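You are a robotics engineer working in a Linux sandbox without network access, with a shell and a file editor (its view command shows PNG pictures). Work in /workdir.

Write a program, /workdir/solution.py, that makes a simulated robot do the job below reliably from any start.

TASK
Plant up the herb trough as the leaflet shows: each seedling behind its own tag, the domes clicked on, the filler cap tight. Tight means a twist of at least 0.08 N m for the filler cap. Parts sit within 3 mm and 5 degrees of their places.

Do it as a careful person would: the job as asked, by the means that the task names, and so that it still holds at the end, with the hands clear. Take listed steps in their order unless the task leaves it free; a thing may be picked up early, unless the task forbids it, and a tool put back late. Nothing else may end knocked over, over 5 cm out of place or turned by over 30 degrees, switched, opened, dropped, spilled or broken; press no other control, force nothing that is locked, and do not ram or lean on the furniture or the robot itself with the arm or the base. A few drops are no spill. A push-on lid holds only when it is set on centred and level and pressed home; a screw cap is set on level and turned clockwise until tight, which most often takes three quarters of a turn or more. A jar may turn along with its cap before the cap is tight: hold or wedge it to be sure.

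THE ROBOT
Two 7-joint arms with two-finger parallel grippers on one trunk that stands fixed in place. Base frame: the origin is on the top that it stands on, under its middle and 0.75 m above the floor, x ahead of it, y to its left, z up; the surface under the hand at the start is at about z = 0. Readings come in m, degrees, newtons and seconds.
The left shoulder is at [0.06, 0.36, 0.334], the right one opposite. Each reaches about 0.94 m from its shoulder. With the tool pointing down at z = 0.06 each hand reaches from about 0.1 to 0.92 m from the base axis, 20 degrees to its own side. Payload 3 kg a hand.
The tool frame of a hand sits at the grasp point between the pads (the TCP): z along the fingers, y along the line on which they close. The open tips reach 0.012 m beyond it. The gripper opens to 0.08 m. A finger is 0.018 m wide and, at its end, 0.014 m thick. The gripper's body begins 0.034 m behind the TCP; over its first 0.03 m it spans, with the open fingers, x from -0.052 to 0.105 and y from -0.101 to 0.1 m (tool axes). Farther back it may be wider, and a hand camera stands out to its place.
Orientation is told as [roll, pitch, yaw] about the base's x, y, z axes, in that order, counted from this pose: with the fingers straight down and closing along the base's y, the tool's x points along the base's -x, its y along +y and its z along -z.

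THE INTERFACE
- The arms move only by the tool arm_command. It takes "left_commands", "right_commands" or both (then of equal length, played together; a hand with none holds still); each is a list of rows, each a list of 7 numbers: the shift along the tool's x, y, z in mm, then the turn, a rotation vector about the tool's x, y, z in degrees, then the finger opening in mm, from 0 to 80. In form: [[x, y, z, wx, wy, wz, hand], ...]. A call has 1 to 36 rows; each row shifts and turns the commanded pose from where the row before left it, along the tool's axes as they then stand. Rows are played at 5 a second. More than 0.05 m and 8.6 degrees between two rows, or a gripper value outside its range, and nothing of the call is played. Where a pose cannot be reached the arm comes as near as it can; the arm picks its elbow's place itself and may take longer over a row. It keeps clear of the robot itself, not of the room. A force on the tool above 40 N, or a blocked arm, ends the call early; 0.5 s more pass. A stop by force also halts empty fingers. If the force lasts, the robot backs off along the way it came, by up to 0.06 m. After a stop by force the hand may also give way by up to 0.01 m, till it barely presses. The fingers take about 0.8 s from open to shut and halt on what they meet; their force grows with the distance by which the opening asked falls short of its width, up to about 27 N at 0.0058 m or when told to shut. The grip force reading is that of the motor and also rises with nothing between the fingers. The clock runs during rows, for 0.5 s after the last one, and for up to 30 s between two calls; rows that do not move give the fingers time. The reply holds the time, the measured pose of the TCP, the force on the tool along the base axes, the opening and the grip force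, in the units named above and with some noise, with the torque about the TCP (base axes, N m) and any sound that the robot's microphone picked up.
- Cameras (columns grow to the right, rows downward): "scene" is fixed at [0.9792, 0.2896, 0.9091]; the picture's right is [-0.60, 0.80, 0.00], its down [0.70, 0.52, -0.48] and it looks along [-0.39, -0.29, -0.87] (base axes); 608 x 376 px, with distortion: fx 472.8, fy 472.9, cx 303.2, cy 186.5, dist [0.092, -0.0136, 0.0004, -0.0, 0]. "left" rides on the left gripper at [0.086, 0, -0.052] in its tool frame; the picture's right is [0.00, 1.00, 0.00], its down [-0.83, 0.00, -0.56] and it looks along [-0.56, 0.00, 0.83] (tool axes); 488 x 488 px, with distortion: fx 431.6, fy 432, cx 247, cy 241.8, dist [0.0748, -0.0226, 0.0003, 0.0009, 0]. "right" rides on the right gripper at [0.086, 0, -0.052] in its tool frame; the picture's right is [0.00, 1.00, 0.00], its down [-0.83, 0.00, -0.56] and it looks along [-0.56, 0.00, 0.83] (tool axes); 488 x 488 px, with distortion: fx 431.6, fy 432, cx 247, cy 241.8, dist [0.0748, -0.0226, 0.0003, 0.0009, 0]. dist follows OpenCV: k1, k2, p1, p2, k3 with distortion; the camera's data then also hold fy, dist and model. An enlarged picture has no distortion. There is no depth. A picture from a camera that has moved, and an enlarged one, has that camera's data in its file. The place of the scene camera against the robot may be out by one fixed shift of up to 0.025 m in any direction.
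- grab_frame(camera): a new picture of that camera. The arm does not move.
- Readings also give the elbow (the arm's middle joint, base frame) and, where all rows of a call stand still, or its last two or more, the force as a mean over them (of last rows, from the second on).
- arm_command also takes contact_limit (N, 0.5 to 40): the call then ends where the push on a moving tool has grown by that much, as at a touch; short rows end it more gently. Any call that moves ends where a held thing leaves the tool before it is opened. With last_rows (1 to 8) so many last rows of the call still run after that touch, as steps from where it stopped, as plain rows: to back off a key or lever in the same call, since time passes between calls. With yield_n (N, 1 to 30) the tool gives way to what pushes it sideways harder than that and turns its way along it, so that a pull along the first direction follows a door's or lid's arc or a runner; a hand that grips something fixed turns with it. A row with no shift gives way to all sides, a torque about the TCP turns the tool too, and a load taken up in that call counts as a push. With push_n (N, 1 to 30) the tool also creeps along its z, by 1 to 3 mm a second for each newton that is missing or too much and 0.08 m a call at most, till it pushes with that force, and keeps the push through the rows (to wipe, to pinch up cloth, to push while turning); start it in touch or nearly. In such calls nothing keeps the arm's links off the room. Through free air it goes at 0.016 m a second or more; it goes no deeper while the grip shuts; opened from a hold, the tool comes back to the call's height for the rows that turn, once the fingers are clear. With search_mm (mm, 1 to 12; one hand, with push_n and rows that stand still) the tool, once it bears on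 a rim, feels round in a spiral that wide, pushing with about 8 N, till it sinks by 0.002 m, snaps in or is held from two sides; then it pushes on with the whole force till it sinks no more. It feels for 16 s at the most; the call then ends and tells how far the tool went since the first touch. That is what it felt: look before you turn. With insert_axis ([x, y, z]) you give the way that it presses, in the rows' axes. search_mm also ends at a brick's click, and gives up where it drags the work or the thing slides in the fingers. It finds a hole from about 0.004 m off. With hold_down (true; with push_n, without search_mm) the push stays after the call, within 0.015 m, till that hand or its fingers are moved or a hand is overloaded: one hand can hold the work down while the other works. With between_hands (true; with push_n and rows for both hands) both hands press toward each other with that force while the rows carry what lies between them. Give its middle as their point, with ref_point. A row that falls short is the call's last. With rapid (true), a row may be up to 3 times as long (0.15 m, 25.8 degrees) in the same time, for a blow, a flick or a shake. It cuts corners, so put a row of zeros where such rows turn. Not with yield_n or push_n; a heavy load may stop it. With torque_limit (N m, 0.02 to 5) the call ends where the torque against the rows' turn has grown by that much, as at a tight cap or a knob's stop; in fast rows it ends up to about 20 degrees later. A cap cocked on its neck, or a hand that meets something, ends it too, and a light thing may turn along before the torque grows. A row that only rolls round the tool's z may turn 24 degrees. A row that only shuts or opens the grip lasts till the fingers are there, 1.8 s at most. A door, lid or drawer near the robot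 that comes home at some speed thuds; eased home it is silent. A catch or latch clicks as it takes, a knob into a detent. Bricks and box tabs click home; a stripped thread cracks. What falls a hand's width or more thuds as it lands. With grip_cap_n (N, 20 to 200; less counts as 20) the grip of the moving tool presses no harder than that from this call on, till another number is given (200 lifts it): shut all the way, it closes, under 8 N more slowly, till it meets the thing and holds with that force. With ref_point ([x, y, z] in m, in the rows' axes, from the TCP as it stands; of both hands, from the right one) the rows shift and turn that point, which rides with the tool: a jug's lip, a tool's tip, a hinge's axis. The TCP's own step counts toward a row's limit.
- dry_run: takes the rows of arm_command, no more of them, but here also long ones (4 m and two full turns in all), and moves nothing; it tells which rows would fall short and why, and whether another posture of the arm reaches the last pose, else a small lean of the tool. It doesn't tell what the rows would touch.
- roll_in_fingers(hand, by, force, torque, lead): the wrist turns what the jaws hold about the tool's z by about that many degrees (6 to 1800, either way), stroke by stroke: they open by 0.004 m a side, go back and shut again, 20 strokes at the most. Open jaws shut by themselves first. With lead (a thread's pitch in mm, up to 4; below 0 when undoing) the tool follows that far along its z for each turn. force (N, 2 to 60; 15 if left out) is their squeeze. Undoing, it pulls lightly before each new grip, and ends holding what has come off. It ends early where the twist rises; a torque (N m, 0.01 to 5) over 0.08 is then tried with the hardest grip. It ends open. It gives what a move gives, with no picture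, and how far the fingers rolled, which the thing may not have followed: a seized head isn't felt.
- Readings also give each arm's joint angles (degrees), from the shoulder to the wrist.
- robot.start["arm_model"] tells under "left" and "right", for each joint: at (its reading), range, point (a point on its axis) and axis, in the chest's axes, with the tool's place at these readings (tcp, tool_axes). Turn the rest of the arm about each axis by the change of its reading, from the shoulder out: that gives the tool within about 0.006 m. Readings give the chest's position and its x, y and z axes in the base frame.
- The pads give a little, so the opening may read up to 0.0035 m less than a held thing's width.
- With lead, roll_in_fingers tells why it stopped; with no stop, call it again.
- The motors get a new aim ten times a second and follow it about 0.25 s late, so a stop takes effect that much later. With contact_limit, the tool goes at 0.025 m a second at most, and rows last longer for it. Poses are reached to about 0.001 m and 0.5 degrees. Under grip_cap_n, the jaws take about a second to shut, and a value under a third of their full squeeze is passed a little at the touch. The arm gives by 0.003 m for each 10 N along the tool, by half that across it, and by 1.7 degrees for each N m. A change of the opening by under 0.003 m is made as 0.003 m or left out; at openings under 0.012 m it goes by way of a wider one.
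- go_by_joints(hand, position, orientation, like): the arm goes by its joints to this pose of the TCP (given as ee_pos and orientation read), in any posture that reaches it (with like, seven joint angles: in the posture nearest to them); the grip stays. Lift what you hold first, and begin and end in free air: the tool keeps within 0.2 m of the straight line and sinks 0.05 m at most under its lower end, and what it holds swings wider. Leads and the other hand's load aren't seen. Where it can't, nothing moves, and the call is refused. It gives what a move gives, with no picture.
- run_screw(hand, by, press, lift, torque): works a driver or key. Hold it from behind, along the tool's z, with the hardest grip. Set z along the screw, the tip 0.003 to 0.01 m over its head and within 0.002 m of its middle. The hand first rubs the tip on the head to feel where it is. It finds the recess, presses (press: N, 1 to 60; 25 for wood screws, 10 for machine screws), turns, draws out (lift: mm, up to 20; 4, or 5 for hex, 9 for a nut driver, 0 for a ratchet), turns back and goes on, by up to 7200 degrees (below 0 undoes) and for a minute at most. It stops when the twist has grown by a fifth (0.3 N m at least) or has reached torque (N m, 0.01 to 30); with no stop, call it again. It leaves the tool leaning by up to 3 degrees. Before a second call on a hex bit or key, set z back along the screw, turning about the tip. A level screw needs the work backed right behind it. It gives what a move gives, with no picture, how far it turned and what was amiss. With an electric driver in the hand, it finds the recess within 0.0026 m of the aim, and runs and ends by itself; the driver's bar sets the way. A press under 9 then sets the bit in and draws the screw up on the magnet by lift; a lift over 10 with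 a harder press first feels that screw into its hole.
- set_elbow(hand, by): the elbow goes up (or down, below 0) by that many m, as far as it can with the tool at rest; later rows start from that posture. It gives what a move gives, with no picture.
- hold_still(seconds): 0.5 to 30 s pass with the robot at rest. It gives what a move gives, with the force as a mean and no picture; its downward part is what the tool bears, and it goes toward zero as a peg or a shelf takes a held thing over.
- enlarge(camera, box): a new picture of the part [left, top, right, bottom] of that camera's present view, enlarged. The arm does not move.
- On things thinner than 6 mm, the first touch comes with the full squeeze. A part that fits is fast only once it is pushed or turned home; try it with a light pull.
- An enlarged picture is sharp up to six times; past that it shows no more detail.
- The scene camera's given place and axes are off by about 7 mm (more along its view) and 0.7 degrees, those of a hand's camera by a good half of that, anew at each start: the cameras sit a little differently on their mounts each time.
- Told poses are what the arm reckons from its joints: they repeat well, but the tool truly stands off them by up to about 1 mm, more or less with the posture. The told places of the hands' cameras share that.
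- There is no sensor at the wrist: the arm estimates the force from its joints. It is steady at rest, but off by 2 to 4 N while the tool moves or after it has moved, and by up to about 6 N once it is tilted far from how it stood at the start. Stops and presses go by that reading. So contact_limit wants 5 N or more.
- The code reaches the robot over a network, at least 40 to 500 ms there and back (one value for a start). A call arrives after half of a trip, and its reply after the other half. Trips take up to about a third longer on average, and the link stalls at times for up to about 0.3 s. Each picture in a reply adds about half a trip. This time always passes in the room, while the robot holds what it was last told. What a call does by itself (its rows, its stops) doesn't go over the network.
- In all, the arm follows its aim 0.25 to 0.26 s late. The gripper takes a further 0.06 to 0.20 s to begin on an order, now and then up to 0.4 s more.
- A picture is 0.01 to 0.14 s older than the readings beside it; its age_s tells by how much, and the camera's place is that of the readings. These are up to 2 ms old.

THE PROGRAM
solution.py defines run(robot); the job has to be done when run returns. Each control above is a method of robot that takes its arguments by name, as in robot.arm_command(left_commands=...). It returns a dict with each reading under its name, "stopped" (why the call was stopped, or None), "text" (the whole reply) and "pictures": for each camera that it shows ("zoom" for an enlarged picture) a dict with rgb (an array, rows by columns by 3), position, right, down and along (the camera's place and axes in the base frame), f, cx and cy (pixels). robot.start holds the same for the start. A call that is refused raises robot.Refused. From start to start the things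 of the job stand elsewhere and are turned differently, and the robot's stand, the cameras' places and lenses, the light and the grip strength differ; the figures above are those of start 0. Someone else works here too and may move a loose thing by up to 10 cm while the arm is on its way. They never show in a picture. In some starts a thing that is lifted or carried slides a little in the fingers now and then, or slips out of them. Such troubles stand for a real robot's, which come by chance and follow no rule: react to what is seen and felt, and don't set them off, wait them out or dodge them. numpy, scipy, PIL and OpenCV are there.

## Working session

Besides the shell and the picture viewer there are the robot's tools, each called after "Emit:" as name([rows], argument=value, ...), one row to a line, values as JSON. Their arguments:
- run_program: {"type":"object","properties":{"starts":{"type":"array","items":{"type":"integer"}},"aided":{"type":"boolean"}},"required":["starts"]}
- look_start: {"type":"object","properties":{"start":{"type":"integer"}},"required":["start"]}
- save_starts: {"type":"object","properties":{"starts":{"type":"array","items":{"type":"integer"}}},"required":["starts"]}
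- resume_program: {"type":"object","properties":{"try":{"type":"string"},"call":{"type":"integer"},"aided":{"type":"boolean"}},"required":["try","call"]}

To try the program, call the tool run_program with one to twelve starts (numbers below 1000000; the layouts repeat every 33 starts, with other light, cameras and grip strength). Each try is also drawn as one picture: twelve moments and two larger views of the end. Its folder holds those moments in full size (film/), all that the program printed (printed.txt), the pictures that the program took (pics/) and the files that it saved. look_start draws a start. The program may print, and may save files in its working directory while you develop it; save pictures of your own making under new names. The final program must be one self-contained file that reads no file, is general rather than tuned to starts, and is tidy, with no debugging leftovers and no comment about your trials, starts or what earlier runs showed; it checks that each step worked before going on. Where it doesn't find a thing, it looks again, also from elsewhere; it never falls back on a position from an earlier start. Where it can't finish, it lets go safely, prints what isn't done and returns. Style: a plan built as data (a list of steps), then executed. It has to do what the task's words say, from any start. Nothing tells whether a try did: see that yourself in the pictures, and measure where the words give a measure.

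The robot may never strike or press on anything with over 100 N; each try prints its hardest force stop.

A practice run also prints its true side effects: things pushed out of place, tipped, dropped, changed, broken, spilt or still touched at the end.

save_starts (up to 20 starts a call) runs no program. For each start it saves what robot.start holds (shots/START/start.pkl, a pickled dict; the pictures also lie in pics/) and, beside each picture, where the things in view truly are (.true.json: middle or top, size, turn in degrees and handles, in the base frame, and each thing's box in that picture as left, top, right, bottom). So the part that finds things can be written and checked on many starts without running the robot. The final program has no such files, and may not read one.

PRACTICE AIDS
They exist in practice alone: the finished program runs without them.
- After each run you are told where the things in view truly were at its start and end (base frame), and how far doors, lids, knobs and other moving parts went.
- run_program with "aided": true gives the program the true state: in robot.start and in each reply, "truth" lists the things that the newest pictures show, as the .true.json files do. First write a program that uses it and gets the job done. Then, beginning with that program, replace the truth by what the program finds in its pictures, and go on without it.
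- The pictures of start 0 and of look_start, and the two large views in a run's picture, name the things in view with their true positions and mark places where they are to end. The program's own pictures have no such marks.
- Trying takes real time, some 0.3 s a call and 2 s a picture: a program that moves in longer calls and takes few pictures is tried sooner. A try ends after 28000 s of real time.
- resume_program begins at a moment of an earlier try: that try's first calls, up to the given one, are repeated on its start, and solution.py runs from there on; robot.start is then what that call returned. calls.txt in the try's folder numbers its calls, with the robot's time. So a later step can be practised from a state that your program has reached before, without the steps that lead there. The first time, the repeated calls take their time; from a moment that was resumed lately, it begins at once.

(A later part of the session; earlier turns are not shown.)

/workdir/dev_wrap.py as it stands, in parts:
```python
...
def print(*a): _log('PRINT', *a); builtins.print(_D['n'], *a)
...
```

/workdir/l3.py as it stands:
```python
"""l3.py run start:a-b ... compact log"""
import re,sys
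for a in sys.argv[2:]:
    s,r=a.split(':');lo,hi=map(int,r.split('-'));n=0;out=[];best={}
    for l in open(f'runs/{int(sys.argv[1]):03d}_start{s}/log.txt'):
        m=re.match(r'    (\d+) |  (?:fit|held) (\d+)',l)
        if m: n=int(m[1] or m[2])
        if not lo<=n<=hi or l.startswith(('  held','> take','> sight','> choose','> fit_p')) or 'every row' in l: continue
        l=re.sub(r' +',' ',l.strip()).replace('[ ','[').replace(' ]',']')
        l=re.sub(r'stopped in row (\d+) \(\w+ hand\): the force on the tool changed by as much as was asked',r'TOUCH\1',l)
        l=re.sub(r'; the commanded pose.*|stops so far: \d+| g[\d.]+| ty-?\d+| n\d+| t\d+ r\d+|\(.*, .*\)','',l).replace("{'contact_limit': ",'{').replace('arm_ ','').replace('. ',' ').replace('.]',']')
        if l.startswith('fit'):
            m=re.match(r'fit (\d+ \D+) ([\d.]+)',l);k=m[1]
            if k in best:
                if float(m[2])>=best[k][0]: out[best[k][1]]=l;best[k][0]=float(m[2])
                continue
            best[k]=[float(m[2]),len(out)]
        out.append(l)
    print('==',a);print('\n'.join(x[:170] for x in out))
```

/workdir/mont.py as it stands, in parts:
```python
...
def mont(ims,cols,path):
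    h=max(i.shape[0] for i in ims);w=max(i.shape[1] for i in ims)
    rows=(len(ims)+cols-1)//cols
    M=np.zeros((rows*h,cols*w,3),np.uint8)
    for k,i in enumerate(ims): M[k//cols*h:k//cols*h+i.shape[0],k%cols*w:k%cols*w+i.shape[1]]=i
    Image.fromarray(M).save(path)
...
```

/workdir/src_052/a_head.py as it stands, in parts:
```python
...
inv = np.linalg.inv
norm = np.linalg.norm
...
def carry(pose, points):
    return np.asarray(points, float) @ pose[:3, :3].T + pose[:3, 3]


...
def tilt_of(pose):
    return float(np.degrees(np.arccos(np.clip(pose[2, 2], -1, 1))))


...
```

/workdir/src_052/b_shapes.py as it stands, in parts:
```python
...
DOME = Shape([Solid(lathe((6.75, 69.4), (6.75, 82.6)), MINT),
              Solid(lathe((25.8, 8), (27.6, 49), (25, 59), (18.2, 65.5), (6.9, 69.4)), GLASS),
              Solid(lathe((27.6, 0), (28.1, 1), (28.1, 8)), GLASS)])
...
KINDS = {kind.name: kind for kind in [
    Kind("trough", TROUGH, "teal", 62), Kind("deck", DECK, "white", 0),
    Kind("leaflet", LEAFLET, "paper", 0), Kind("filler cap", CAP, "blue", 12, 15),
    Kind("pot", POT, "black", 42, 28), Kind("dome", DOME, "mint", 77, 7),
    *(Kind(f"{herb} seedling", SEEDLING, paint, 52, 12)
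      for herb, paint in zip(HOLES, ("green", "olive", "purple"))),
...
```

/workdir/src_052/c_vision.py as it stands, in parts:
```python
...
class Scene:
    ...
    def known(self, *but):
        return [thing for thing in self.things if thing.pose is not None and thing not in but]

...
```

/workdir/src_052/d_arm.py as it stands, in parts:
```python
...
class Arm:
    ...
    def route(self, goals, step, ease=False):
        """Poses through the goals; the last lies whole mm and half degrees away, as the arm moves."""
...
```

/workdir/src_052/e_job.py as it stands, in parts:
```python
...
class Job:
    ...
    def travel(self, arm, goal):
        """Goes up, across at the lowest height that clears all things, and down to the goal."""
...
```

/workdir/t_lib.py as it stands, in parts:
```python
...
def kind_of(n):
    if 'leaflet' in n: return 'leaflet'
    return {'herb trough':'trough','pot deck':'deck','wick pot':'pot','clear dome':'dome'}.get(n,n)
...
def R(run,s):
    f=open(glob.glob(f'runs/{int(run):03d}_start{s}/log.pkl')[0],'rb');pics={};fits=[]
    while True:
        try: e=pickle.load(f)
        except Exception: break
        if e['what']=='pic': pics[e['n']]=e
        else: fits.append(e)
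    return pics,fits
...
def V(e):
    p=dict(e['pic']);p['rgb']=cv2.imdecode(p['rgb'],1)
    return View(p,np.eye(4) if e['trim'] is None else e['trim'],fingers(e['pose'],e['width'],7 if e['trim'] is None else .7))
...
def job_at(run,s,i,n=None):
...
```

```bash
cd /workdir; python l3.py 53 84:340-500 | cut -c1-220 | head -190
```

```text
== 84:340-500
fit 340 knob 0.84 0.43 [511.3 -66.2 142.2] y-94.7 l[0 -0.5] d [0 -0.1 -0.1] ERR [-0.1 0.7 0.5] tt1
fit 340 deck 1.00 0.13 [518.7 -47 60.8] y85.0 l[-0 -0.1] d [0.2 -0 0] ERR [-0.3 1 0.8] tt0
fit 340 pot 1.00 0.50 [509.4 -66.5 22.2] y84.9 l[0 0] d [0 0 -0] ERR [0.4 0.5 0.7] tt0
341 l 3 [509.6 -65.9 206.6] [0.1 -0.1 -95.2] F [0 0.8 0.5] w12.9 j10
fit 342 knob 1.00 0.43 [509.5 -66.2 121.9] y-95.2 l[-0.3 -0] d [0 -0.1 0] ERR [0.5 1 0.2] tt0
fit 342 deck 1.00 0.12 [518.7 -47 60.6] y84.9 l[-0 -0.1] d [-0.1 0 -0.1] ERR [-0.3 1 0.6] tt0
fit 342 pot 1.00 0.41 [509.4 -66.3 22] y84.8 l[0 0] d [0.1 0.2 -0] ERR [0.4 0.7 0.5] tt0
343 l 11 {7} [509.4 -66.9 164.2] [-0.2 0.2 -95.2] F [1 0.1 2] w12.9 j10
344 l 19 {6} [510 -67.3 150.3] [0.1 0.6 -95.2] F [-0.3 0.5 2.7] w12.9 j10 TOUCH19
345 l 8 {'push_n': 20, 'yield_n': 2} [509.8 -66.6 148.6] [0.6 0.2 -95.6] F [-1.6 2.3 19.9] w12.9 j10 heard: snap
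346 l 2 [508.4 -65.5 148.6] [0.3 0.5 -95.6] F [-0.4 0.9 4.8] w12.9 j10
347 l 3 [508.2 -65.1 147.6] [0.3 0.5 -95.6] F [-0.4 0.6 0.8] w30.0 j10
348 l 4 [508.4 -64.7 207.5] [0.3 0.5 -95.6] F [-0.5 -0.2 -1.2] w30.0 j11
> check_seated left dome dome
fit 349 deck 1.00 0.20 [518.3 -47.1 60.6] y84.9 l[-0 -0.1] d [-0.3 -0 0] ERR [0.3 0.9 0.6] tt0
fit 349 dome 0.85 0.97 [508.4 -66.4 64.4] y85.0 l[-1 -0.3] d [-0.6 -0.1 -0.2] ERR [0.2 0.3 0.7] tt0
STEP 13 dome call 349
SAVE c349
350 l 24 [520.9 152.9 244.6] [-0.3 34.2 -24.3] F [-1.2 -1 0.2] w79.7 j-2
> inspect dome
352 l 10 [539 145.7 178] [0.8 55.6 -35.4] F [-2.5 0.6 2] w79.7 j-1
354 l 29 [426.2 177.8 174.9] [0.1 0.1 38.7] F [0.9 0.3 -0.4] w79.7 j-6
356 l 33 [472.5 245.4 175.8] [0.3 0.1 -111.6] F [-1.3 -1.2 -0.1] w79.7 j-20
358 l 22 [441.5 215.9 287.9] [0.1 19.9 -36.3] F [-0.3 0 -0.9] w79.7 j-13
fit 353 dome 0.90 1.00 [482.4 171.3 32.9] y179.1 l[-72.9 -51.1] d [-0 -0 0] ERR [-0.3 0.1 -0.4] tt90
> pick left dome at22 lean90
361 l 36 [472.4 203.9 107.9] [9.4 -5.5 141] F [-1.5 -0.7 1.2] w69.7 j2
362 l 10 [475.4 202.9 92.2] [11.1 -1.1 125.1] F [-0.8 -0.3 1] w69.7 j50
fit 363 dome 0.90 1.00 [482.9 170.9 34.7] y136.6 l[-74.3 -51.8] d [0 0.1 0.1] ERR [0.3 -0.2 0.3] tt90
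364 l 8 {8} [468.5 199 63.6] [11 -0.2 124.6] F [-0.1 1.2 1.2] w69.7 j53
fit 365 dome 0.93 0.87 [483 170.7 34.5] y135.8 l[-74.3 -51.7] d [0.1 -0.1 0.2] ERR [0.4 -0.4 0.1] tt90
366 l 7 {8} [466.4 196.2 39.1] [11.1 0.8 124.6] F [0.4 -0.5 -1.6] w69.7 j48
367 l 3 [466.4 196.2 40] [11 0.8 124.6] F [0.4 -0.1 -1.9] w51.2 j48
368 l 6 {30} [466.4 196 61.5] [11 0.8 124.6] F [0.1 -0.7 -0.8] w51.2 j53
369 l 3 [466.3 195.9 84.7] [11 0.8 124.6] F [-0.1 -0.2 -0.8] w51.2 j60
fit 370 dome 0.52 0.60 [481.5 169.8 79.2] y135.4 l[-74.9 -51.3] d [-1.4 -0.7 0] ERR [-0.8 -1.2 -0.4] tt90
> hand_over left
371 l 36 [520.1 179.5 248.6] [0.7 -44.4 -91.3] F [2.2 -2.3 -1.7] w51.2 j98
372 l 4 [520 179.7 250.5] [0 -44.8 -90.3] F [1.7 -1.9 -2.2] w51.2 j99
fit 373 dome 0.67 0.53 [521.5 188.4 211.8] y-90.3 l[29.6 -0.5] d [-0.1 -0.8 -0.6] ERR [1.1 2 -7.3] tt44
374 r 25 [519.1 44.8 375.8] [44.7 -0.2 -0.2] F [-2 -3.9 2.7] w34.2 j13
375 r 6 [520.7 97.9 323.3] [45.2 -0.2 -0.6] F [-0.9 -2.4 3.2] w34.2 j16
fit 376 dome 0.95 0.90 [521.6 198 222.3] y-0.2 l[43.8 -0.3] d [0.2 0 -0.9] ERR [1.4 3.4 -2.9] tt44
377 r 9 {8} [521.5 122.8 301.2] [44 -0.3 -0.1] F [-0.8 -3.6 4.5] w34.2 j17
fit 378 dome 0.94 0.89 [521.3 196.6 223.4] y-0.5 l[43.6 -0.7] d [-0 -0.1 0.1] ERR [0.9 2.1 -1.6] tt44
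379 r 6 {8} [520.7 138.9 284.3] [43.3 -0.1 -0.6] F [-0.3 -3.3 3.5] w34.2 j17
380 r 3 [520.7 138.7 284.3] [43.2 -0.2 -0.6] F [-0.5 -3.4 3.6] w12.2 j17
381 l 3 [520 179.9 250.6] [0 -44.8 -90.3] F [1.8 -1.9 -1.7] w69.4 j99
382 l 5 [519.7 243 314.2] [0 -44.8 -90.3] F [1.1 -2.2 -0.5] w69.4 j113
fit 383 dome 0.86 0.56 [518.9 196.7 225.1] y-0.1 l[43.7 0.7] d [-2 -0.5 1.9] ERR [-0.6 1.2 -1] tt44
384 go_b l 0 {'hand': 'left', 'position': [0.5197, 0.243, 0.3142], 'orientation': [0.0, -44.79999999999999, -90.29999999999998], 'like': [4.700000000000003, 27.9, 0.0, 14
385 l 30 [398.9 557.1 360.5] [-0.1 0.3 0.3] F [-0.2 -1.2 0.2] w69.4 j4
> put_back right
> set_down right
387 r 36 [461.2 -420.5 128.5] [0.2 -0.1 -14.9] F [-1.3 -0.5 2] w12.9 j-4
388 r 2 [461.1 -420.6 122.1] [0.2 -0.2 -14.9] F [-0.8 -0.1 1.7] w12.9 j-4
fit 389 knob 0.88 0.44 [460.9 -419.4 36.2] y-14.9 l[0.3 -0.1] d [0.3 0.1 -0.1] ERR [7.9 -0.7 -2.5] tt13
390 r 3 [459.9 -420.5 101] [-0.1 -0.5 -15.4] F [-1 0 2.4] w12.9 j-4
fit 391 knob 0.99 0.44 [460.8 -419.9 15.2] y-15.4 l[-0 -0.3] d [0.2 0 -0.2] ERR [8.6 -0.9 -2.5] tt13
392 r 2 [460.1 -420.5 101.1] [-0.5 -0.2 -14.9] F [-1 0 2] w12.9 j-4
393 r 16 {6} [460.9 -421.2 94.4] [-0.2 0.2 -14.9] F [-1.3 0.1 2.1] w12.9 j-4 TOUCH10
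394 r 3 [460.9 -421.3 94.4] [-0.2 0.2 -14.9] F [-1.3 0.1 1.7] w30.0 j-4
395 r 4 [460.2 -421.2 174.3] [-0.2 0.2 -14.9] F [-0.5 0.9 -1.8] w30.0 j-4
396 r 11 [501.1 -425.8 243.1] [-0.4 34.2 -8.4] F [-0.9 1.6 -0.9] w79.9 j-4
scene dome None
missing ['dome']
398 r 8 [388.4 -408.4 323.4] [0.3 14.2 -9] F [1.2 1 -1.6] w79.9 j-4
missing ['dome']
400 r 8 [502.2 -426.7 408] [0.4 34.3 -8.5] F [-0.5 1.8 -0.2] w79.9 j-5
missing ['dome']
> inspect dome
402 r 15 [535.6 -121.1 409.1] [-0.3 34.5 26.3] F [0.4 2 -0.5] w79.9 j13
404 r 12 [431.3 -325.8 408.1] [0.1 34.3 5.4] F [1.4 2.6 -0.4] w79.9 j2
406 r 10 [559.8 -458.3 408] [0.4 34.5 -11.5] F [0.1 2.3 0.4] w79.9 j-7
408 r 13 [399.9 -559.2 360.9] [-0.3 -0.3 0] F [-0.1 1.6 1.3] w79.9 j-16
409 l 20 [505.7 86.3 409.7] [0.1 34.3 -31.4] F [-2.3 1.8 -0.5] w79.5 j44
411 go_b l 0 {'hand': 'left', 'position': [0.5054839738999135, 0.08602661075682173, 0.4094616056107991], 'orientation': [-0.04601437040121745, 34.256092294500206, -31.451
412 l 11 [551.4 280.8 409.5] [0 33.8 -9] F [-3.4 -0.8 0.5] w79.5 j-10
missing ['dome']
414 l 15 [399.9 558 361] [0.2 0.1 -0.1] F [0.3 1 -0.3] w79.5 j-28
415 r 13 [310.6 -430.7 408.8] [0.3 33.9 -15.6] F [1.4 0.5 -0.6] w79.9 j-3
417 r 15 [610.4 -304.2 407.6] [-0.2 24.6 5.8] F [-0.4 0.5 -0.7] w79.9 j8
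419 r 13 [414.2 -104.9 409.1] [0.1 34.1 35.7] F [1.5 0.6 -0.4] w79.9 j22
421 r 10 [593.3 -92.9 408.6] [-0.1 24.5 26.8] F [-0.9 2.8 -0.1] w79.9 j18
missing ['dome']
423 r 21 [398.7 -556.9 361] [0.3 -0.2 -0.2] F [0.3 1.4 -0.2] w79.9 j-14
424 go_b l 0 {'hand': 'left', 'position': [0.3999, 0.558, 0.361], 'orientation': [0.2, 0.09999999999999377, -0.10000000000000002], 'like': [-26.3, -32.7, 0.0, 142.4, -16.
425 l 19 [530.1 144.9 304.8] [0.2 14.1 -24.1] F [-0.6 1.7 1.1] w79.5 j22
427 l 9 [525.5 305.9 306.4] [0.2 14.3 -6.7] F [-0.3 -0.2 0.3] w79.5 j12
429 l 10 [358.7 224.7 305.4] [0.2 14.3 -23.9] F [-0.4 0.5 0.1] w79.5 j19
431 l 12 [495.6 428.8 306] [0.3 14.4 9] F [-0.9 -0.3 -0.2] w79.5 j6
missing ['dome']
433 l 9 [398.6 556.7 359.2] [0.1 -0.4 0.5] F [0.6 -1 1.6] w79.5 j-8
434 r 12 [461.8 -587.2 304.2] [-0.4 13.9 -29.6] F [-1 1.8 -0.4] w79.9 j-13
436 r 10 [483.5 -394.4 305.1] [0.3 14 -4.3] F [-0.6 -0.3 0.2] w79.9 j-1
438 r 10 [486.2 -219.9 304.7] [-0.2 14.1 17.8] F [-0.3 1.2 -1.1] w79.9 j10
440 r 10 [494.4 -48.1 304.7] [0 14.2 35.4] F [-0.8 0.3 -0.8] w79.9 j20
missing ['dome']
442 r 22 [401.9 -559 359.8] [0.1 -0.3 0.5] F [-0.3 1.9 0.1] w79.9 j-15
443 l 21 [325.6 67.1 409.9] [0.1 33.9 -47.7] F [-2.5 2.7 1] w79.5 j40
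445 go_b l 0 {'hand': 'left', 'position': [0.32548969179557485, 0.06700676241581996, 0.4095908106688057], 'orientation': [-0.06529323541757437, 33.95184617904833, -47.664
446 l 18 [342.5 345.8 409.4] [-0.1 34.3 -2.1] F [-0.8 -0.2 0.8] w79.5 j-17
448 l 15 [631 205.4 410.6] [-0.2 24.5 -15] F [-1.9 -0.6 1.5] w79.5 j-13
450 l 18 [401.5 559.7 360.5] [0.3 -0.3 -0.4] F [0.4 -0.2 -0.3] w79.5 j-33
451 r 12 [630.7 -492.9 410.3] [0.1 23.9 -13.2] F [-0.5 1.6 -0.7] w79.9 j-8
missing ['dome']
PRINT dome: the dome is not to be seen
> recover
453 r 21 [551.9 -23.9 247.4] [-0.1 34.4 34.2] F [0.3 1.4 0.1] w79.9 j13
fit 454 deck 0.99 0.55 [518.1 -47 60.5] y85.2 l[-0 -0.1] d [-0.2 0.1 -0.1] ERR [0.1 1 0.5] tt0
SAVE c454
455 r 10 [537.6 -121.4 408.4] [0.4 34.5 26.8] F [0.7 3.4 -2] w79.9 j11
457 r 12 [432.3 -325.5 408.7] [-0.2 34.1 5.5] F [1.1 3.6 0.5] w79.9 j0
459 r 10 [560.9 -458.1 409] [0.1 34.1 -11.4] F [0 3.2 0] w79.9 j-8
461 r 12 [400.6 -558.5 360] [-0.3 0 0.2] F [-0.3 1.8 0.9] w79.9 j-17
462 go_b l 0 {'hand': 'left', 'position': [0.4015, 0.5597, 0.3605], 'orientation': [0.3, -0.29999999999999405, -0.4], 'like': [-25.700000000000003, -34.1, 0.0, 142.1, -19
463 l 21 [506.2 86.5 408.9] [0.3 34.3 -31.1] F [-2.4 1.4 -0.3] w79.5 j27
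465 go_b l 0 {'hand': 'left', 'position': [0.5061552770011866, 0.08622689319995289, 0.40852847855842944], 'orientation': [0.13382547240971943, 34.29740990505501, -31.0882
466 l 11 [552.4 282.2 409.5] [0.2 34.3 -8.7] F [-2.3 -0.9 -0.2] w79.5 j-10
scene dome [453.1 -415.5 6.5] y-0.1 l[-1.1 1.8]
468 l 15 [400.2 558.6 360.7] [0 0.4 0] F [0.5 0.3 1.2] w79.5 j-28
469 r 12 [493.9 -420.4 243.4] [0 33.7 -8.2] F [0.6 0.5 1.2] w79.9 j-6
> inspect dome
> pick right dome at72 lean0
473 r 11 [461.1 -412.3 149.1] [-1.5 5.8 0] F [-0.7 1 0.2] w33.5 j-5
fit 474 dome 0.96 1.00 [445.7 -415.8 9.4] y-0.1 l[-1.8 6.6] d [-1.8 -0.4 -0.2] ERR [0.5 0.5 -0.6] tt9
475 r 9 {8} [457.3 -412.9 116.2] [-2 6.8 -0.5] F [0.1 1.3 1.1] w33.5 j-5
fit 476 dome 0.96 1.00 [445.9 -415.7 9.6] y-0.1 l[-2 6.3] d [0.1 0 0] ERR [0.5 0.8 -0.4] tt9
477 r 6 {8} [455.3 -413.1 93.1] [-2.1 6.1 -0.5] F [-0.6 1.5 1.1] w33.5 j-5
478 r 3 [455.8 -412.9 94] [-2.1 6.4 -0.5] F [-0.5 1.6 0.2] w12.9 j-5
479 r 6 {30} [455.9 -413.1 115.7] [-2.1 6.3 -0.5] F [-1.2 0.9 -2] w12.9 j-5
480 r 3 [455.1 -412.8 138.7] [-2.1 6.4 -0.5] F [-1 1.1 -0.8] w12.9 j-5
fit 481 knob 1.00 0.43 [445.7 -415.3 53.7] y-0.4 l[-2 6.3] d [0.4 0.5 -0] ERR [1.3 1.1 -0.3] tt9
> set_in right dome
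482 r 33 [514.3 4.2 225.9] [0 0.1 85.3] F [0.3 1 1.7] w12.9 j15
fit 483 knob 1.00 0.44 [513.7 4 140.6] y85.3 l[-0 0.1] d [-0.1 0.1 -0.1] ERR [-1.3 2.1 -0.1] tt3
fit 483 deck 1.00 0.14 [518.2 -47 60.6] y85.1 l[-0 -0.1] d [0.1 0 0] ERR [0.2 1.1 0.6] tt0
fit 483 pot 1.00 0.50 [514 3.6 22] y85.0 l[0 0] d [0 -0.2 -0] ERR [-0 0.6 0.5] tt0
484 r 2 [514.7 4.2 207.3] [0 0 85.3] F [0.8 0.4 2] w12.9 j15
fit 485 knob 0.98 0.44 [514.2 4 121.8] y85.3 l[-0 0] d [0 0 -0] ERR [-0.8 2 -0.9] tt3
fit 485 deck 1.00 0.13 [518.3 -47.3 60.7] y85.1 l[-0 -0.1] d [0.1 -0.3 0.1] ERR [0.3 0.7 0.7] tt0
fit 485 pot 0.97 0.42 [514.1 3.6 22.1] y85.0 l[0.1 -0] d [0 0.3 -0] ERR [0.1 0.6 0.6] tt0
486 r 11 {7} [514.3 4.2 164.3] [-0.1 0.3 85] F [-0.8 1.3 1.8] w12.9 j14
487 r 19 {6} [514.4 4.1 160.6] [-0.1 0.3 85] F [-0.5 0.8 2.9] w12.9 j14 TOUCH8
PRINT dome: the dome did not go down into its seat
488 r 5 [514.6 3.9 222.4] [-0.1 0.3 84.9] F [-0.8 1.4 -1.5] w12.9 j15
> set_in right dome
489 r 4 [514.5 3.7 226.6] [-0.2 -0.4 84.9] F [-1.1 0.6 -2.2] w12.9 j15
fit 490 knob 1.00 0.44 [514.1 4.2 141.2] y84.9 l[0.4 -0.2] d [-0 0 0] ERR [-1 1.9 -0.5] tt3
fit 490 deck 1.00 0.14 [518.1 -47.5 60.7] y85.1 l[-0 -0.1] d [-0.2 -0.2 0] ERR [0 0.5 0.7] tt0
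fit 490 pot 0.98 0.53 [514 3.8 22.1] y85.0 l[0.1 -0] d [0.2 0.4 -0] ERR [-1 -0.3 0.6] tt0
491 r 3 [514.6 3.8 207.1] [-0.2 -0.4 85] F [-1.2 1.1 0.7] w12.9 j15
fit 492 knob 1.00 0.44 [514.2 4.3 121.8] y85.0 l[0.4 -0.1] d [0 0 -0] ERR [-0.9 2.1 0.1] tt3
fit 492 deck 1.00 0.13 [517.9 -47.2 60.9] y85.0 l[-0 -0.1] d [-0.1 0.3 0.2] ERR [-0.1 0.8 0.9] tt0
fit 492 pot 0.97 0.43 [513.9 4 22.2] y85.0 l[0.1 -0] d [-0.1 -0.1 -0] ERR [-1.2 -0.1 0.7] tt0
493 r 11 {7} [514.8 3.9 163.4] [-0.1 0.8 85] F [-1.6 0.6 1.8] w12.9 j14
494 r 18 {6} [514.9 4.1 161.1] [-0.2 0.1 84.9] F [-1.5 0 0.9] w12.9 j14 TOUCH7
PRINT dome: the dome did not go down into its seat
495 r 5 [514.2 4.2 223.2] [-0.2 0.1 85] F [-1.4 1.2 -2.5] w12.9 j16
> set_in right dome
496 r 4 [514.4 4.2 227.5] [-0.2 0.1 85] F [-1.4 1 -2.2] w12.9 j16
fit 497 knob 1.00 0.44 [513.8 4.1 141.8] y85.0 l[-0.1 -0.1] d [-0.1 0 -0.1] ERR [-1.3 2.2 -0.9] tt4
fit 497 deck 1.00 0.14 [518.2 -47 60.8] y85.1 l[-0 -0.1] d [0.3 0.2 -0.1] ERR [0.2 1 0.8] tt0
fit 497 pot 0.99 0.50 [514.1 4 22.1] y85.0 l[0.1 -0] d [0 -0.1 -0] ERR [-0.9 -0.1 0.6] tt0
498 r 3 [514.4 1.2 206.9] [-0.2 0.1 85] F [-1.1 1.4 0.9] w12.9 j15
fit 499 knob 1.00 0.44 [513.9 1.4 121.4] y85.0 l[-0.1 -0.2] d [0 0 -0] ERR [-1.2 2.4 -0.3] tt4
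fit 499 deck 1.00 0.13 [518 -47.1 60.6] y85.1 l[-0 -0.1] d [-0.2 -0.1 -0.2] ERR [-0 0.9 0.6] tt0
fit 499 pot 0.95 0.38 [513.8 4 21.8] y85.0 l[0.2 -0] d [-0 0.2 -0] ERR [-1.2 -0 0.3] tt0
500 r 2 [514.6 2.8 207] [-0.2 0.1 85] F [-1.5 0.7 0.4] w12.9 j15
```

```bash
cd /workdir && cat mv.py; cat t_lib.py; python - <<'E'
from t_lib import *
pics,fits=R(53,84)
ims=[V(pics[n]).picture['rgb'] for n in (383,389,397,470,474,485)]
mont(ims,3,'v/a.png')
E
```

```text
"""mv.py run start:a-b start:n,n ..."""
from t_lib import *
import sys,os
ims=[];k=float(os.environ.get('K',.75))
for a in sys.argv[2:]:
    s,ns=a.split(':');pics,fits=R(sys.argv[1],s)
    ns=[n for part in ns.split(',') for n in pics if int(part.split('-')[0])<=n<=int(part.split('-')[-1])]
    for n in ns:
        im=cv2.resize(V(pics[n]).picture['rgb'],None,fx=k,fy=k,interpolation=cv2.INTER_AREA);best={}
        for f in fits:
            if f['n']==n and f['score']>=best.get(f['shape'],f)['score']: best[f['shape']]=f
        for f in best.values(): draw(im,refit(pics,f),k)
        cv2.putText(im,f"{s}/{n} "+' '.join(f"{a[-4:]}{f['score']:.2f}" for a,f in best.items()),(3,14),0,.5,(255,255,0),1);ims.append(im)
mont(ims,min(len(ims),int(1960/488/k)),'v/a.png')
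import pickle,time,types
exec(''.join(open('src/'+f).read() for f in ('a_head.py','b_shapes.py','c_vision.py')))
from mont import mont
np.set_printoptions(precision=2,suppress=True,linewidth=170)
def L(s,r='011'): return pickle.load(open(f'runs/{r}_start{s}/log.pkl','rb'))
SS=(0,2,5,9,13,21,22,28)
def fingers(pose,width,m):
    out=[]
    for s in(-1,1):
        y=width/2
        pts=np.vstack([box((-9-m,9+m),(y-m,y+14+m),(12+m,)),box((-12-m,12+m),(y-m,y+25+m),(-22,-34))])*(1,s,1)
        out.append(Solid(carry(pose,pts)))
    return out
def view_of(e,trim=None): return View(e['pic'],np.eye(4) if trim is None else trim,fingers(e['pose'],e['width'],8 if trim is None else 1.5))
def shape_of(n):
    if 'leaflet' in n: return None
    for k,s in (('trough',TROUGH),('deck',DECK),('cap',CAP),('wick',POT),('seedling',SEEDLING),('dome',DOME)):
        if k in n: return s
    if 'tag' in n: return KINDS[n].standing
def true_pose(t):
    s=shape_of(t['name']);c=np.array(t['centre'])*1000
    return shift(*c)@turn(z=t['yaw'])@shift(*-s.middle)
def draw(im,sg,k=1):
    o=sg.outline
    if not len(o.points): return
    uv=o.view.project(carry(sg.pose,o.points));ok=(abs(o.misses(sg.pose))<.4+.7/o.scale)&(o.contrast>.2)
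    for a,g in zip(uv,ok): cv2.circle(im,tuple(int(round(((x+.5)*k-.5)*8)) for x in a),7,(0,255,0) if g else (255,0,0),-1,cv2.LINE_AA,3)
import json
from mont import load
def start_entries(s):
    st=load(s);out=[]
    for side in('left','right'):
        r,p,y=st[side+'_orientation'];pose=shift(*(1000*np.array(st[side+'_ee_pos'])))@turn(z=y)@turn(y=p)@turn(x=r)@DOWN
        out.append(dict(tag='start',side=side,pic=st['pictures'][side],pose=pose,width=80,truth=json.load(open(f'shots/{s}/pics/000_{side}.true.json'))['things']))
    return out

def kind_of(n):
    if 'leaflet' in n: return 'leaflet'
    return {'herb trough':'trough','pot deck':'deck','wick pot':'pot','clear dome':'dome'}.get(n,n)
from tab import T
def crop(sg,r=None,k=320,label=''):
    v=sg.outline.view;c=carry(sg.pose,sg.shape.middle);u=v.project(c[None])[0];h=(r or sg.shape.radius*1.25)*v.scale(c);z=k/2/h
    M=np.array([[z,0,k/2-u[0]*z],[0,z,k/2-u[1]*z]])
    im=cv2.warpAffine(v.picture['rgb'],M,(k,k),flags=cv2.INTER_CUBIC);o=sg.outline
    if len(o.points):
        uv=v.project(carry(sg.pose,o.points));ok=(abs(o.misses(sg.pose))<.4+.7/o.scale+o.doubts)
        for a,g,c in zip(uv,ok,o.contrast): cv2.circle(im,tuple(int(round(x*8)) for x in M@np.r_[a,1]),8,((0,255,0) if c>.25 else (0,128,255)) if g and c>.1 else (255,0,0),-1,cv2.LINE_AA,3)
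    cv2.putText(im,f'{label} {sg.score:.2f} {o.seen:.2f}',(3,14),0,.45,(255,255,0),1);return im
import glob
def R(run,s):
    f=open(glob.glob(f'runs/{int(run):03d}_start{s}/log.pkl')[0],'rb');pics={};fits=[]
    while True:
        try: e=pickle.load(f)
        except Exception: break
        if e['what']=='pic': pics[e['n']]=e
        else: fits.append(e)
    return pics,fits
def SH(n): return KNOB if n=='knob' else PINCHED if n in('?','pinched') else RACK if n=='rack' else KINDS[n[:-1]].standing if n.endswith('+') else KINDS[n].shape
def V(e):
    p=dict(e['pic']);p['rgb']=cv2.imdecode(p['rgb'],1)
    return View(p,np.eye(4) if e['trim'] is None else e['trim'],fingers(e['pose'],e['width'],7 if e['trim'] is None else .7))
def OT(f): return [Thing(None,SH(n),p) for n,p in f['others']]
def refit(pics,f): return fit(V(pics[f['n']]),SH(f['shape']),f['guess'],f['prior'],OT(f),f['reach'])
def climb(mk,par,cases,steps=(.4,.2,.2,.1)):
    def val(p):
        sh=mk(**p);tot=0
        for v,g,pr,o in cases:
            s=fit(v,sh,g,pr,o);m=s.outline.misses(s.pose)
            tot+=np.mean(np.clip(s.outline.contrast/.3,0,1)*np.exp(-(m/(.3+s.outline.doubts/2))**2))
        return tot/len(cases)
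    best=val(par);print(best)
    for st in steps:
        for k in par:
            for d in(st,-st):
                moved=False
                while True:
                    q={**par,k:round(par[k]+d,2)};b=val(q)
                    if b<=best+5e-4: break
                    par,best,moved=q,b,True
                if moved: break
        print(round(best,3),par)
    return mk(**par)
exec(open('src/d_arm.py').read()+open('src/e_job.py').read())
def held_test(run,s,quiet=False):
    pics,fits=R(run,s);seen=set();out=[];arm=None
    for f in fits:
        if f['ctx']=='sight_load' and f['n'] not in seen:
            seen.add(f['n']);e=pics[f['n']];nm=[t for t in e['things'] if t[3]=='held'][0][0]
            if arm is None or arm.load is None or arm.load.kind.name!=nm or f['n']-last>6 or e['side']!=pics[last]['side']: arm=types.SimpleNamespace(grasp=inv(e['pose'])@f['guess'],load=Thing(KINDS[nm],KINDS[nm].shape))
            arm.pose=e['pose'];arm.width=e['width'];last=f['n'];v=V(e);arm.load.pose=arm.pose@arm.grasp
            try: Job.sight_load(types.SimpleNamespace(scene=Scene()),arm,v)
            except Trouble as t: out.append((f['n'],nm,None,0,None));continue
            c=carry(arm.load.pose,arm.load.shape.middle);q=[t for t in e['truth'] if kind_of(t['name'])==nm]
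            err=min([c-np.array(t['centre'])*1000 for t in q],key=norm) if q else np.zeros(3)
            sg=fit(v,PINCHED if arm.load.shape is SEEDLING else arm.load.shape,arm.load.pose,leeway(.01,.01))
            out.append((f['n'],nm,err,sg.score,sg))
    return out
import io
def _statics():
    d = {'k' + n: k for n, k in KINDS.items()}
    d.update({'s' + n: k.shape for n, k in KINDS.items()}); d.update({'t' + n: k.standing for n, k in KINDS.items() if k.standing}); d['rack'] = RACK
    return d
class _Up(pickle.Unpickler):
    def persistent_load(s, n): return _statics()[n]
def job_at(run,s,i,n=None):
    st=_Up(open(f'runs/{int(run):03d}_start{s}/state{i}.pkl','rb')).load()
    robot=types.SimpleNamespace(start=st['start'],Refused=KeyboardInterrupt,dry_run=lambda **k:{'text':''})
    job=Job(robot);job.call_on=lambda a:a
    while len(job.scene.things)<len(st['things']): job.scene.things.append(Thing(None,None))
    for t,v in zip(job.scene.things,st['things']): vars(t).update(v)
    vars(job.scene).update(st['scene']); job.scene.sites = dict(zip(job.scene.things, job.scene.sites))
    for k,v in st['arms'].items(): vars(job.arms[{'left':0,'right':1}.get(k,k)]).update(v)
    if n:
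        e=R(run,s)[0];e=e[min(k for k in e if k>=n)]
        for t,v in zip(job.scene.things,e['things']): t.shape,t.pose,t.state=SH(v[1]),v[2],v[3]
    return job
```

View /workdir/v/a.png

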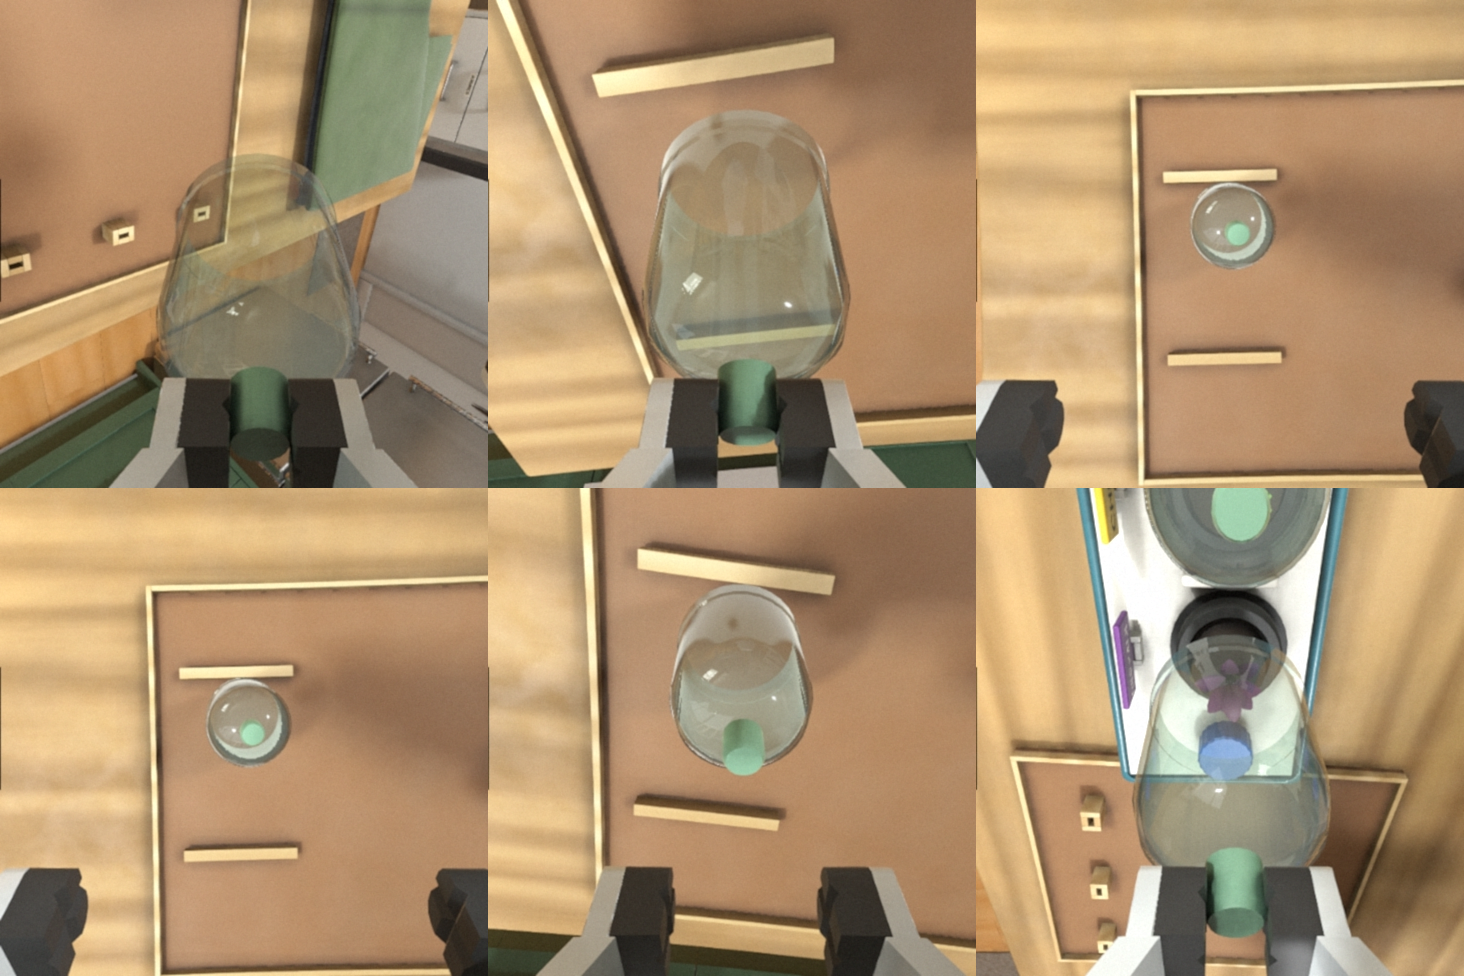

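```bash
cd /workdir && grep -E "^ *38[5-9]" runs/053_start84/calls.txt | cut -c1-400; python - <<'E'
from t_lib import *
job=job_at(53,84,13,383)
pics,fits=R(53,84)
arm=job.arms[1];arm.pose=pics[383]['pose'];arm.width=12.9
th=[t for t in job.scene.things if t.state=='held'][0];arm.load=th
f=[f for f in fits if f['n']==383][-1];arm.grasp=inv(arm.pose)@f['pose']
def mv(*goals):
    for p in arm.route(goals,30.,ease=True):
        pts=carry(p@arm.grasp,DOME.skin)
        d=[(round(KDTree(carry(o.pose,o.shape.skin)).query(pts)[0].min()),o.kind.name) for o in job.scene.known(th)]
        print(p[:3,3],round(pts[:,2].min()),min(d))
arm.move=mv
job.travel(arm,pics[389]['pose'])
for n in (383,389):
  print([(t['name'],np.round(np.array(t['centre'])*1000),t['tilt']) for t in pics[n]['truth']])
E
```

```text
385 829.9 s arm_command
386 832.3 s dry_run
387 840.3 s arm_command
388 841.4 s arm_command
389 841.5 s grab_frame
[520.52 139.61 284.31] 207 (163, 'filler cap')
[520.36 138.08 284.15] 206 (162, 'filler cap')
[519.87 133.49 283.68] 206 (158, 'filler cap')
[519.06 125.9  282.9 ] 205 (153, 'filler cap')
[517.94 115.4  281.82] 203 (145, 'filler cap')
[516.52 102.09 280.45] 201 (137, 'filler cap')
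[514.82  86.13 278.81] 199 (128, 'filler cap')
[512.85  67.68 276.92] 196 (116, 'red kale seedling')
[510.64  46.96 274.79] 193 (99, 'red kale seedling')
[508.22  24.18 272.45] 190 (85, 'red kale seedling')
[505.6   -0.4  269.93] 187 (76, 'red kale seedling')
[502.81 -26.52 267.24] 183 (63, 'dome')
[499.9  -53.88 264.43] 180 (39, 'dome')
[496.88 -82.19 261.52] 177 (30, 'dome')
[ 493.79 -111.14  258.55] 173 (35, 'dome')
[ 490.67 -140.42  255.54] 170 (23, 'dome')
[ 487.55 -169.69  252.54] 167 (26, 'dome')
[ 484.47 -198.64  249.56] 164 (32, 'dome')
[ 481.45 -226.95  246.65] 161 (47, 'dome')
[ 478.54 -254.31  243.84] 158 (68, 'dome')
[ 475.75 -280.43  241.16] 156 (89, 'dome')
[ 473.13 -305.01  238.64] 154 (111, 'dome')
[ 470.7  -327.79  236.3 ] 152 (134, 'dome')
[ 468.5  -348.52  234.17] 150 (156, 'dome')
[ 466.53 -366.96  232.27] 148 (175, 'dome')
[ 464.83 -382.93  230.63] 147 (191, 'dome')
[ 463.41 -396.23  229.27] 146 (203, 'trough')
[ 462.29 -406.74  228.19] 145 (213, 'trough')
[ 461.48 -414.32  227.41] 145 (220, 'trough')
[ 460.99 -418.91  226.94] 144 (225, 'trough')
[ 460.83 -420.44  226.78] 144 (226, 'trough')
[ 460.81 -420.44  219.71] 137 (224, 'trough')
[ 460.75 -420.43  200.41] 118 (218, 'trough')
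[ 460.67 -420.42  174.04] 91 (212, 'trough')
[ 460.6  -420.4   147.68] 65 (210, 'trough')
[ 460.54 -420.39  128.37] 46 (210, 'trough')
[ 460.52 -420.39  121.31] 39 (210, 'trough')
[('herb trough', array([518., -47.,  31.]), 0), ('pot deck', array([518., -48.,  67.]), 0), ('wick pot', array([ 501., -136.,   48.]), 0), ('basil seedling', array([ 501., -136.,   79.]), 0), ('basil tag', array([ 548., -140.,   70.]), 0), ('wick pot', array([508., -66.,  48.]), 0), ('chive seedling', array([508., -66.,  81.]), 0), ('chive tag', array([554., -71.,  70.]), 0), ('wick pot', array([514.,   3.,  48.]), 0), ('red kale seedling', array([515.,   4.,  78.]), 0), ('red kale tag', array([561.,  -1.,  70.]), 0), ('filler cap', array([520.,  61.,  69.]), 0), ('clear dome', array([520., 167., 256.]), 44), ('clear dome', array([ 501., -136.,  105.]), 0), ('clear dome', array([508., -66., 105.]), 0), ('parts tray', array([554., 252.,  12.]), 0)]
[('herb trough', array([518., -47.,  31.]), 0), ('pot deck', array([518., -48.,  67.]), 0), ('wick pot', array([ 501., -136.,   48.]), 0), ('basil seedling', array([ 501., -136.,   79.]), 0), ('basil tag', array([ 548., -140.,   70.]), 0), ('wick pot', array([508., -66.,  48.]), 0), ('chive seedling', array([508., -66.,  81.]), 0), ('chive tag', array([554., -71.,  70.]), 0), ('wick pot', array([514.,   3.,  48.]), 0), ('red kale seedling', array([515.,   4.,  78.]), 0), ('red kale tag', array([561.,  -1.,  70.]), 0), ('filler cap', array([520.,  61.,  69.]), 0), ('clear dome', array([ 453., -419.,   80.]), 13), ('clear dome', array([ 501., -136.,  105.]), 0), ('clear dome', array([508., -66., 105.]), 0), ('parts tray', array([ 498., -358.,    7.]), 0)]
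```

```bash
cd /workdir && cat > t_sw.py <<'E'
from t_lib import *
import sys,re
for d in sorted(glob.glob('runs/0[2-9]*_start*')):
    run,s=map(int,re.findall(r'\d+',d))
    if run<int(sys.argv[1]): continue
    try: pics,fits=R(run,s)
    except Exception: continue
    last=None;out=[]
    for n,e in pics.items():
        h=[t for t in e.get('things',[]) if t[3]=='held']
        if not h or not e['truth']: last=None;continue
        nm,sh,pose,_=h[0];c=carry(pose,KINDS[nm].shape.middle)
        q=[t for t in e['truth'] if kind_of(t['name'])==nm]
        if not q: continue
        t=min(q,key=lambda t:norm(c-np.array(t['centre'])*1000));err=carry(inv(e['pose']),np.array(t['centre'])*1000)-carry(inv(e['pose']),c)
        dt=t['tilt']-tilt_of(pose)
        if abs(dt)>2.5 and norm(err)<30 and (last is None or abs(dt-last)>2): out.append(f"{n} {nm} est{tilt_of(pose):.0f} true{t['tilt']} {err.round()}")
        last=dt
    if out: print(run,s,' | '.join(out[:4]))
E
python t_sw.py 22 | cut -c1-260
```

```text
22 21 276 chive tag est1 true4 [ 2.  1. -1.]
22 22 434 dome est87 true90 [-1. -1.  0.]
22 4 251 chive tag est0 true10 [ 2.  0. -0.] | 285 red kale tag est0 true5 [ 1. -0.  0.]
22 8 268 red kale tag est0 true3 [1. 0. 0.]
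25 10 46 deck est0 true4 [-1. -0.  4.]
25 13 199 basil seedling est0 true9 [-0. -1. -5.]
25 15 322 dome est0 true3 [ 1. -0. -0.]
25 4 305 dome est0 true3 [0. 0. 0.]
31 10 46 deck est0 true3 [-0. -0.  3.]
32 11 366 dome est1 true4 [ 1. -0.  1.] | 415 dome est0 true4 [ 1. -0.  1.]
32 14 323 dome est0 true3 [ 1.  0. -1.]
32 18 364 dome est95 true90 [-1. -0. -2.]
32 22 355 dome est94 true90 [-0.  0. -1.]
32 28 362 dome est0 true4 [ 3. -1. -0.] | 456 dome est41 true44 [ 2.  1. -6.]
32 4 315 dome est0 true4 [ 0. -0.  0.]
33 1 116 filler cap est96 true90 [-0. -0. -0.] | 118 filler cap est90 true94 [ 0. -0. -0.] | 146 filler cap est96 true90 [-2.  0.  1.] | 148 filler cap est90 true94 [ 0. -0. -1.]
33 10 365 red kale seedling est88 true91 [ 1. -0. -0.] | 388 red kale seedling est0 true3 [-1. -0.  2.]
33 16 120 basil tag est93 true90 [ 1. -1.  1.] | 122 basil tag est51 true36 [-2.  0. -2.] | 128 basil tag est47 true36 [ 2. -3. -1.] | 138 basil tag est0 true3 [ 4.  0. -4.]
33 17 206 red kale tag est11 true1 [-7.  1.  4.] | 208 red kale tag est0 true10 [-7. -0.  5.] | 224 red kale tag est0 true14 [-7.  0.  4.] | 240 red kale tag est11 true4 [-7. -0.  4.]
33 20 168 dome est19 true16 [ 2.  0. -1.] | 170 dome est0 true3 [ 2. -0. -2.]
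33 8 38 deck est0 true3 [1. 0. 3.] | 441 red kale seedling est65 true69 [-0.  0.  2.] | 487 red kale seedling est0 true3 [-0. -1.  1.]
34 25 200 basil seedling est20 true16 [-1.  1.  0.] | 202 basil seedling est0 true4 [-1.  0.  0.]
34 26 396 red kale seedling est54 true50 [-7.  1.  4.]
34 27 415 red kale tag est50 true37 [-2. -0. -1.]
34 29 357 chive tag est110 true107 [-1. -0.  1.] | 359 chive tag est50 true38 [-1. -1. -1.]
34 31 472 red kale tag est49 true39 [-1.  0. -1.] | 478 red kale tag est46 true39 [-1. -3.  1.] | 487 red kale tag est0 true4 [1. 0. 1.]
39 12 178 filler cap est0 true179 [-2. -1.  2.] | 200 filler cap est0 true180 [ 0.  0. -0.] | 248 filler cap est0 true180 [ 0. -1. -1.] | 407 pot est180 true177 [ 0. -0. -0.]
39 22 271 dome est0 true5 [ 5. -0. -2.]
39 32 244 dome est41 true44 [-2.  5. -7.]
39 5 81 deck est0 true3 [0. 0. 4.] | 180 filler cap est173 true179 [-1.  0.  2.] | 182 filler cap est65 true59 [-2.  0.  0.] | 292 pot est0 true4 [-1. -0.  0.]
39 8 176 filler cap est50 true130 [-1. -0.  3.] | 179 filler cap est0 true179 [-2.  1.  2.] | 198 filler cap est0 true180 [-1.  0.  1.] | 248 filler cap est0 true180 [-1. -0.  1.]
40 12 77 deck est0 true3 [0. 0. 3.] | 171 filler cap est176 true180 [-0.  1.  1.]
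40 2 207 deck est0 true4 [0. 0. 5.]
40 23 485 red kale seedling est21 true0 [-11.  -0.   7.] | 487 red kale seedling est0 true32 [-11.   1.   2.] | 524 red kale seedling est41 true36 [-0. -0.  1.]
40 25 436 dome est60 true43 [-4.  0. -3.]
41 23 793 red kale seedling est57 true52 [-5. -0.  2.] | 795 red kale seedling est0 true6 [-5.  1.  2.]
41 25 357 chive seedling est0 true3 [-0. -0. -0.] | 522 red kale seedling est87 true90 [-1. -1.  2.] | 528 red kale seedling est38 true56 [0. 8. 1.] | 530 red kale seedling est38 true59 [0. 8. 4.]
41 26 400 chive seedling est0 true3 [-2. -0. -2.]
47 21 676 red kale seedling est87 true90 [2. 0. 1.]
53 70 378 dome est43 true46 [-0. -1. -2.]
53 71 39 deck est0 true4 [ 0. -0.  5.]
53 77 381 dome est36 true47 [-1.  3. -7.]
53 80 39 deck est0 true3 [0. 0. 4.]
53 84 389 dome est0 true13 [ 7. -1.  1.] | 535 dome est7 true10 [ 1. -1. -1.] | 589 dome est7 true10 [ 0. -1. -1.]
53 95 379 dome est53 true37 [-4.  1. -3.] | 385 dome est42 true37 [ 4. -3. -1.]
```

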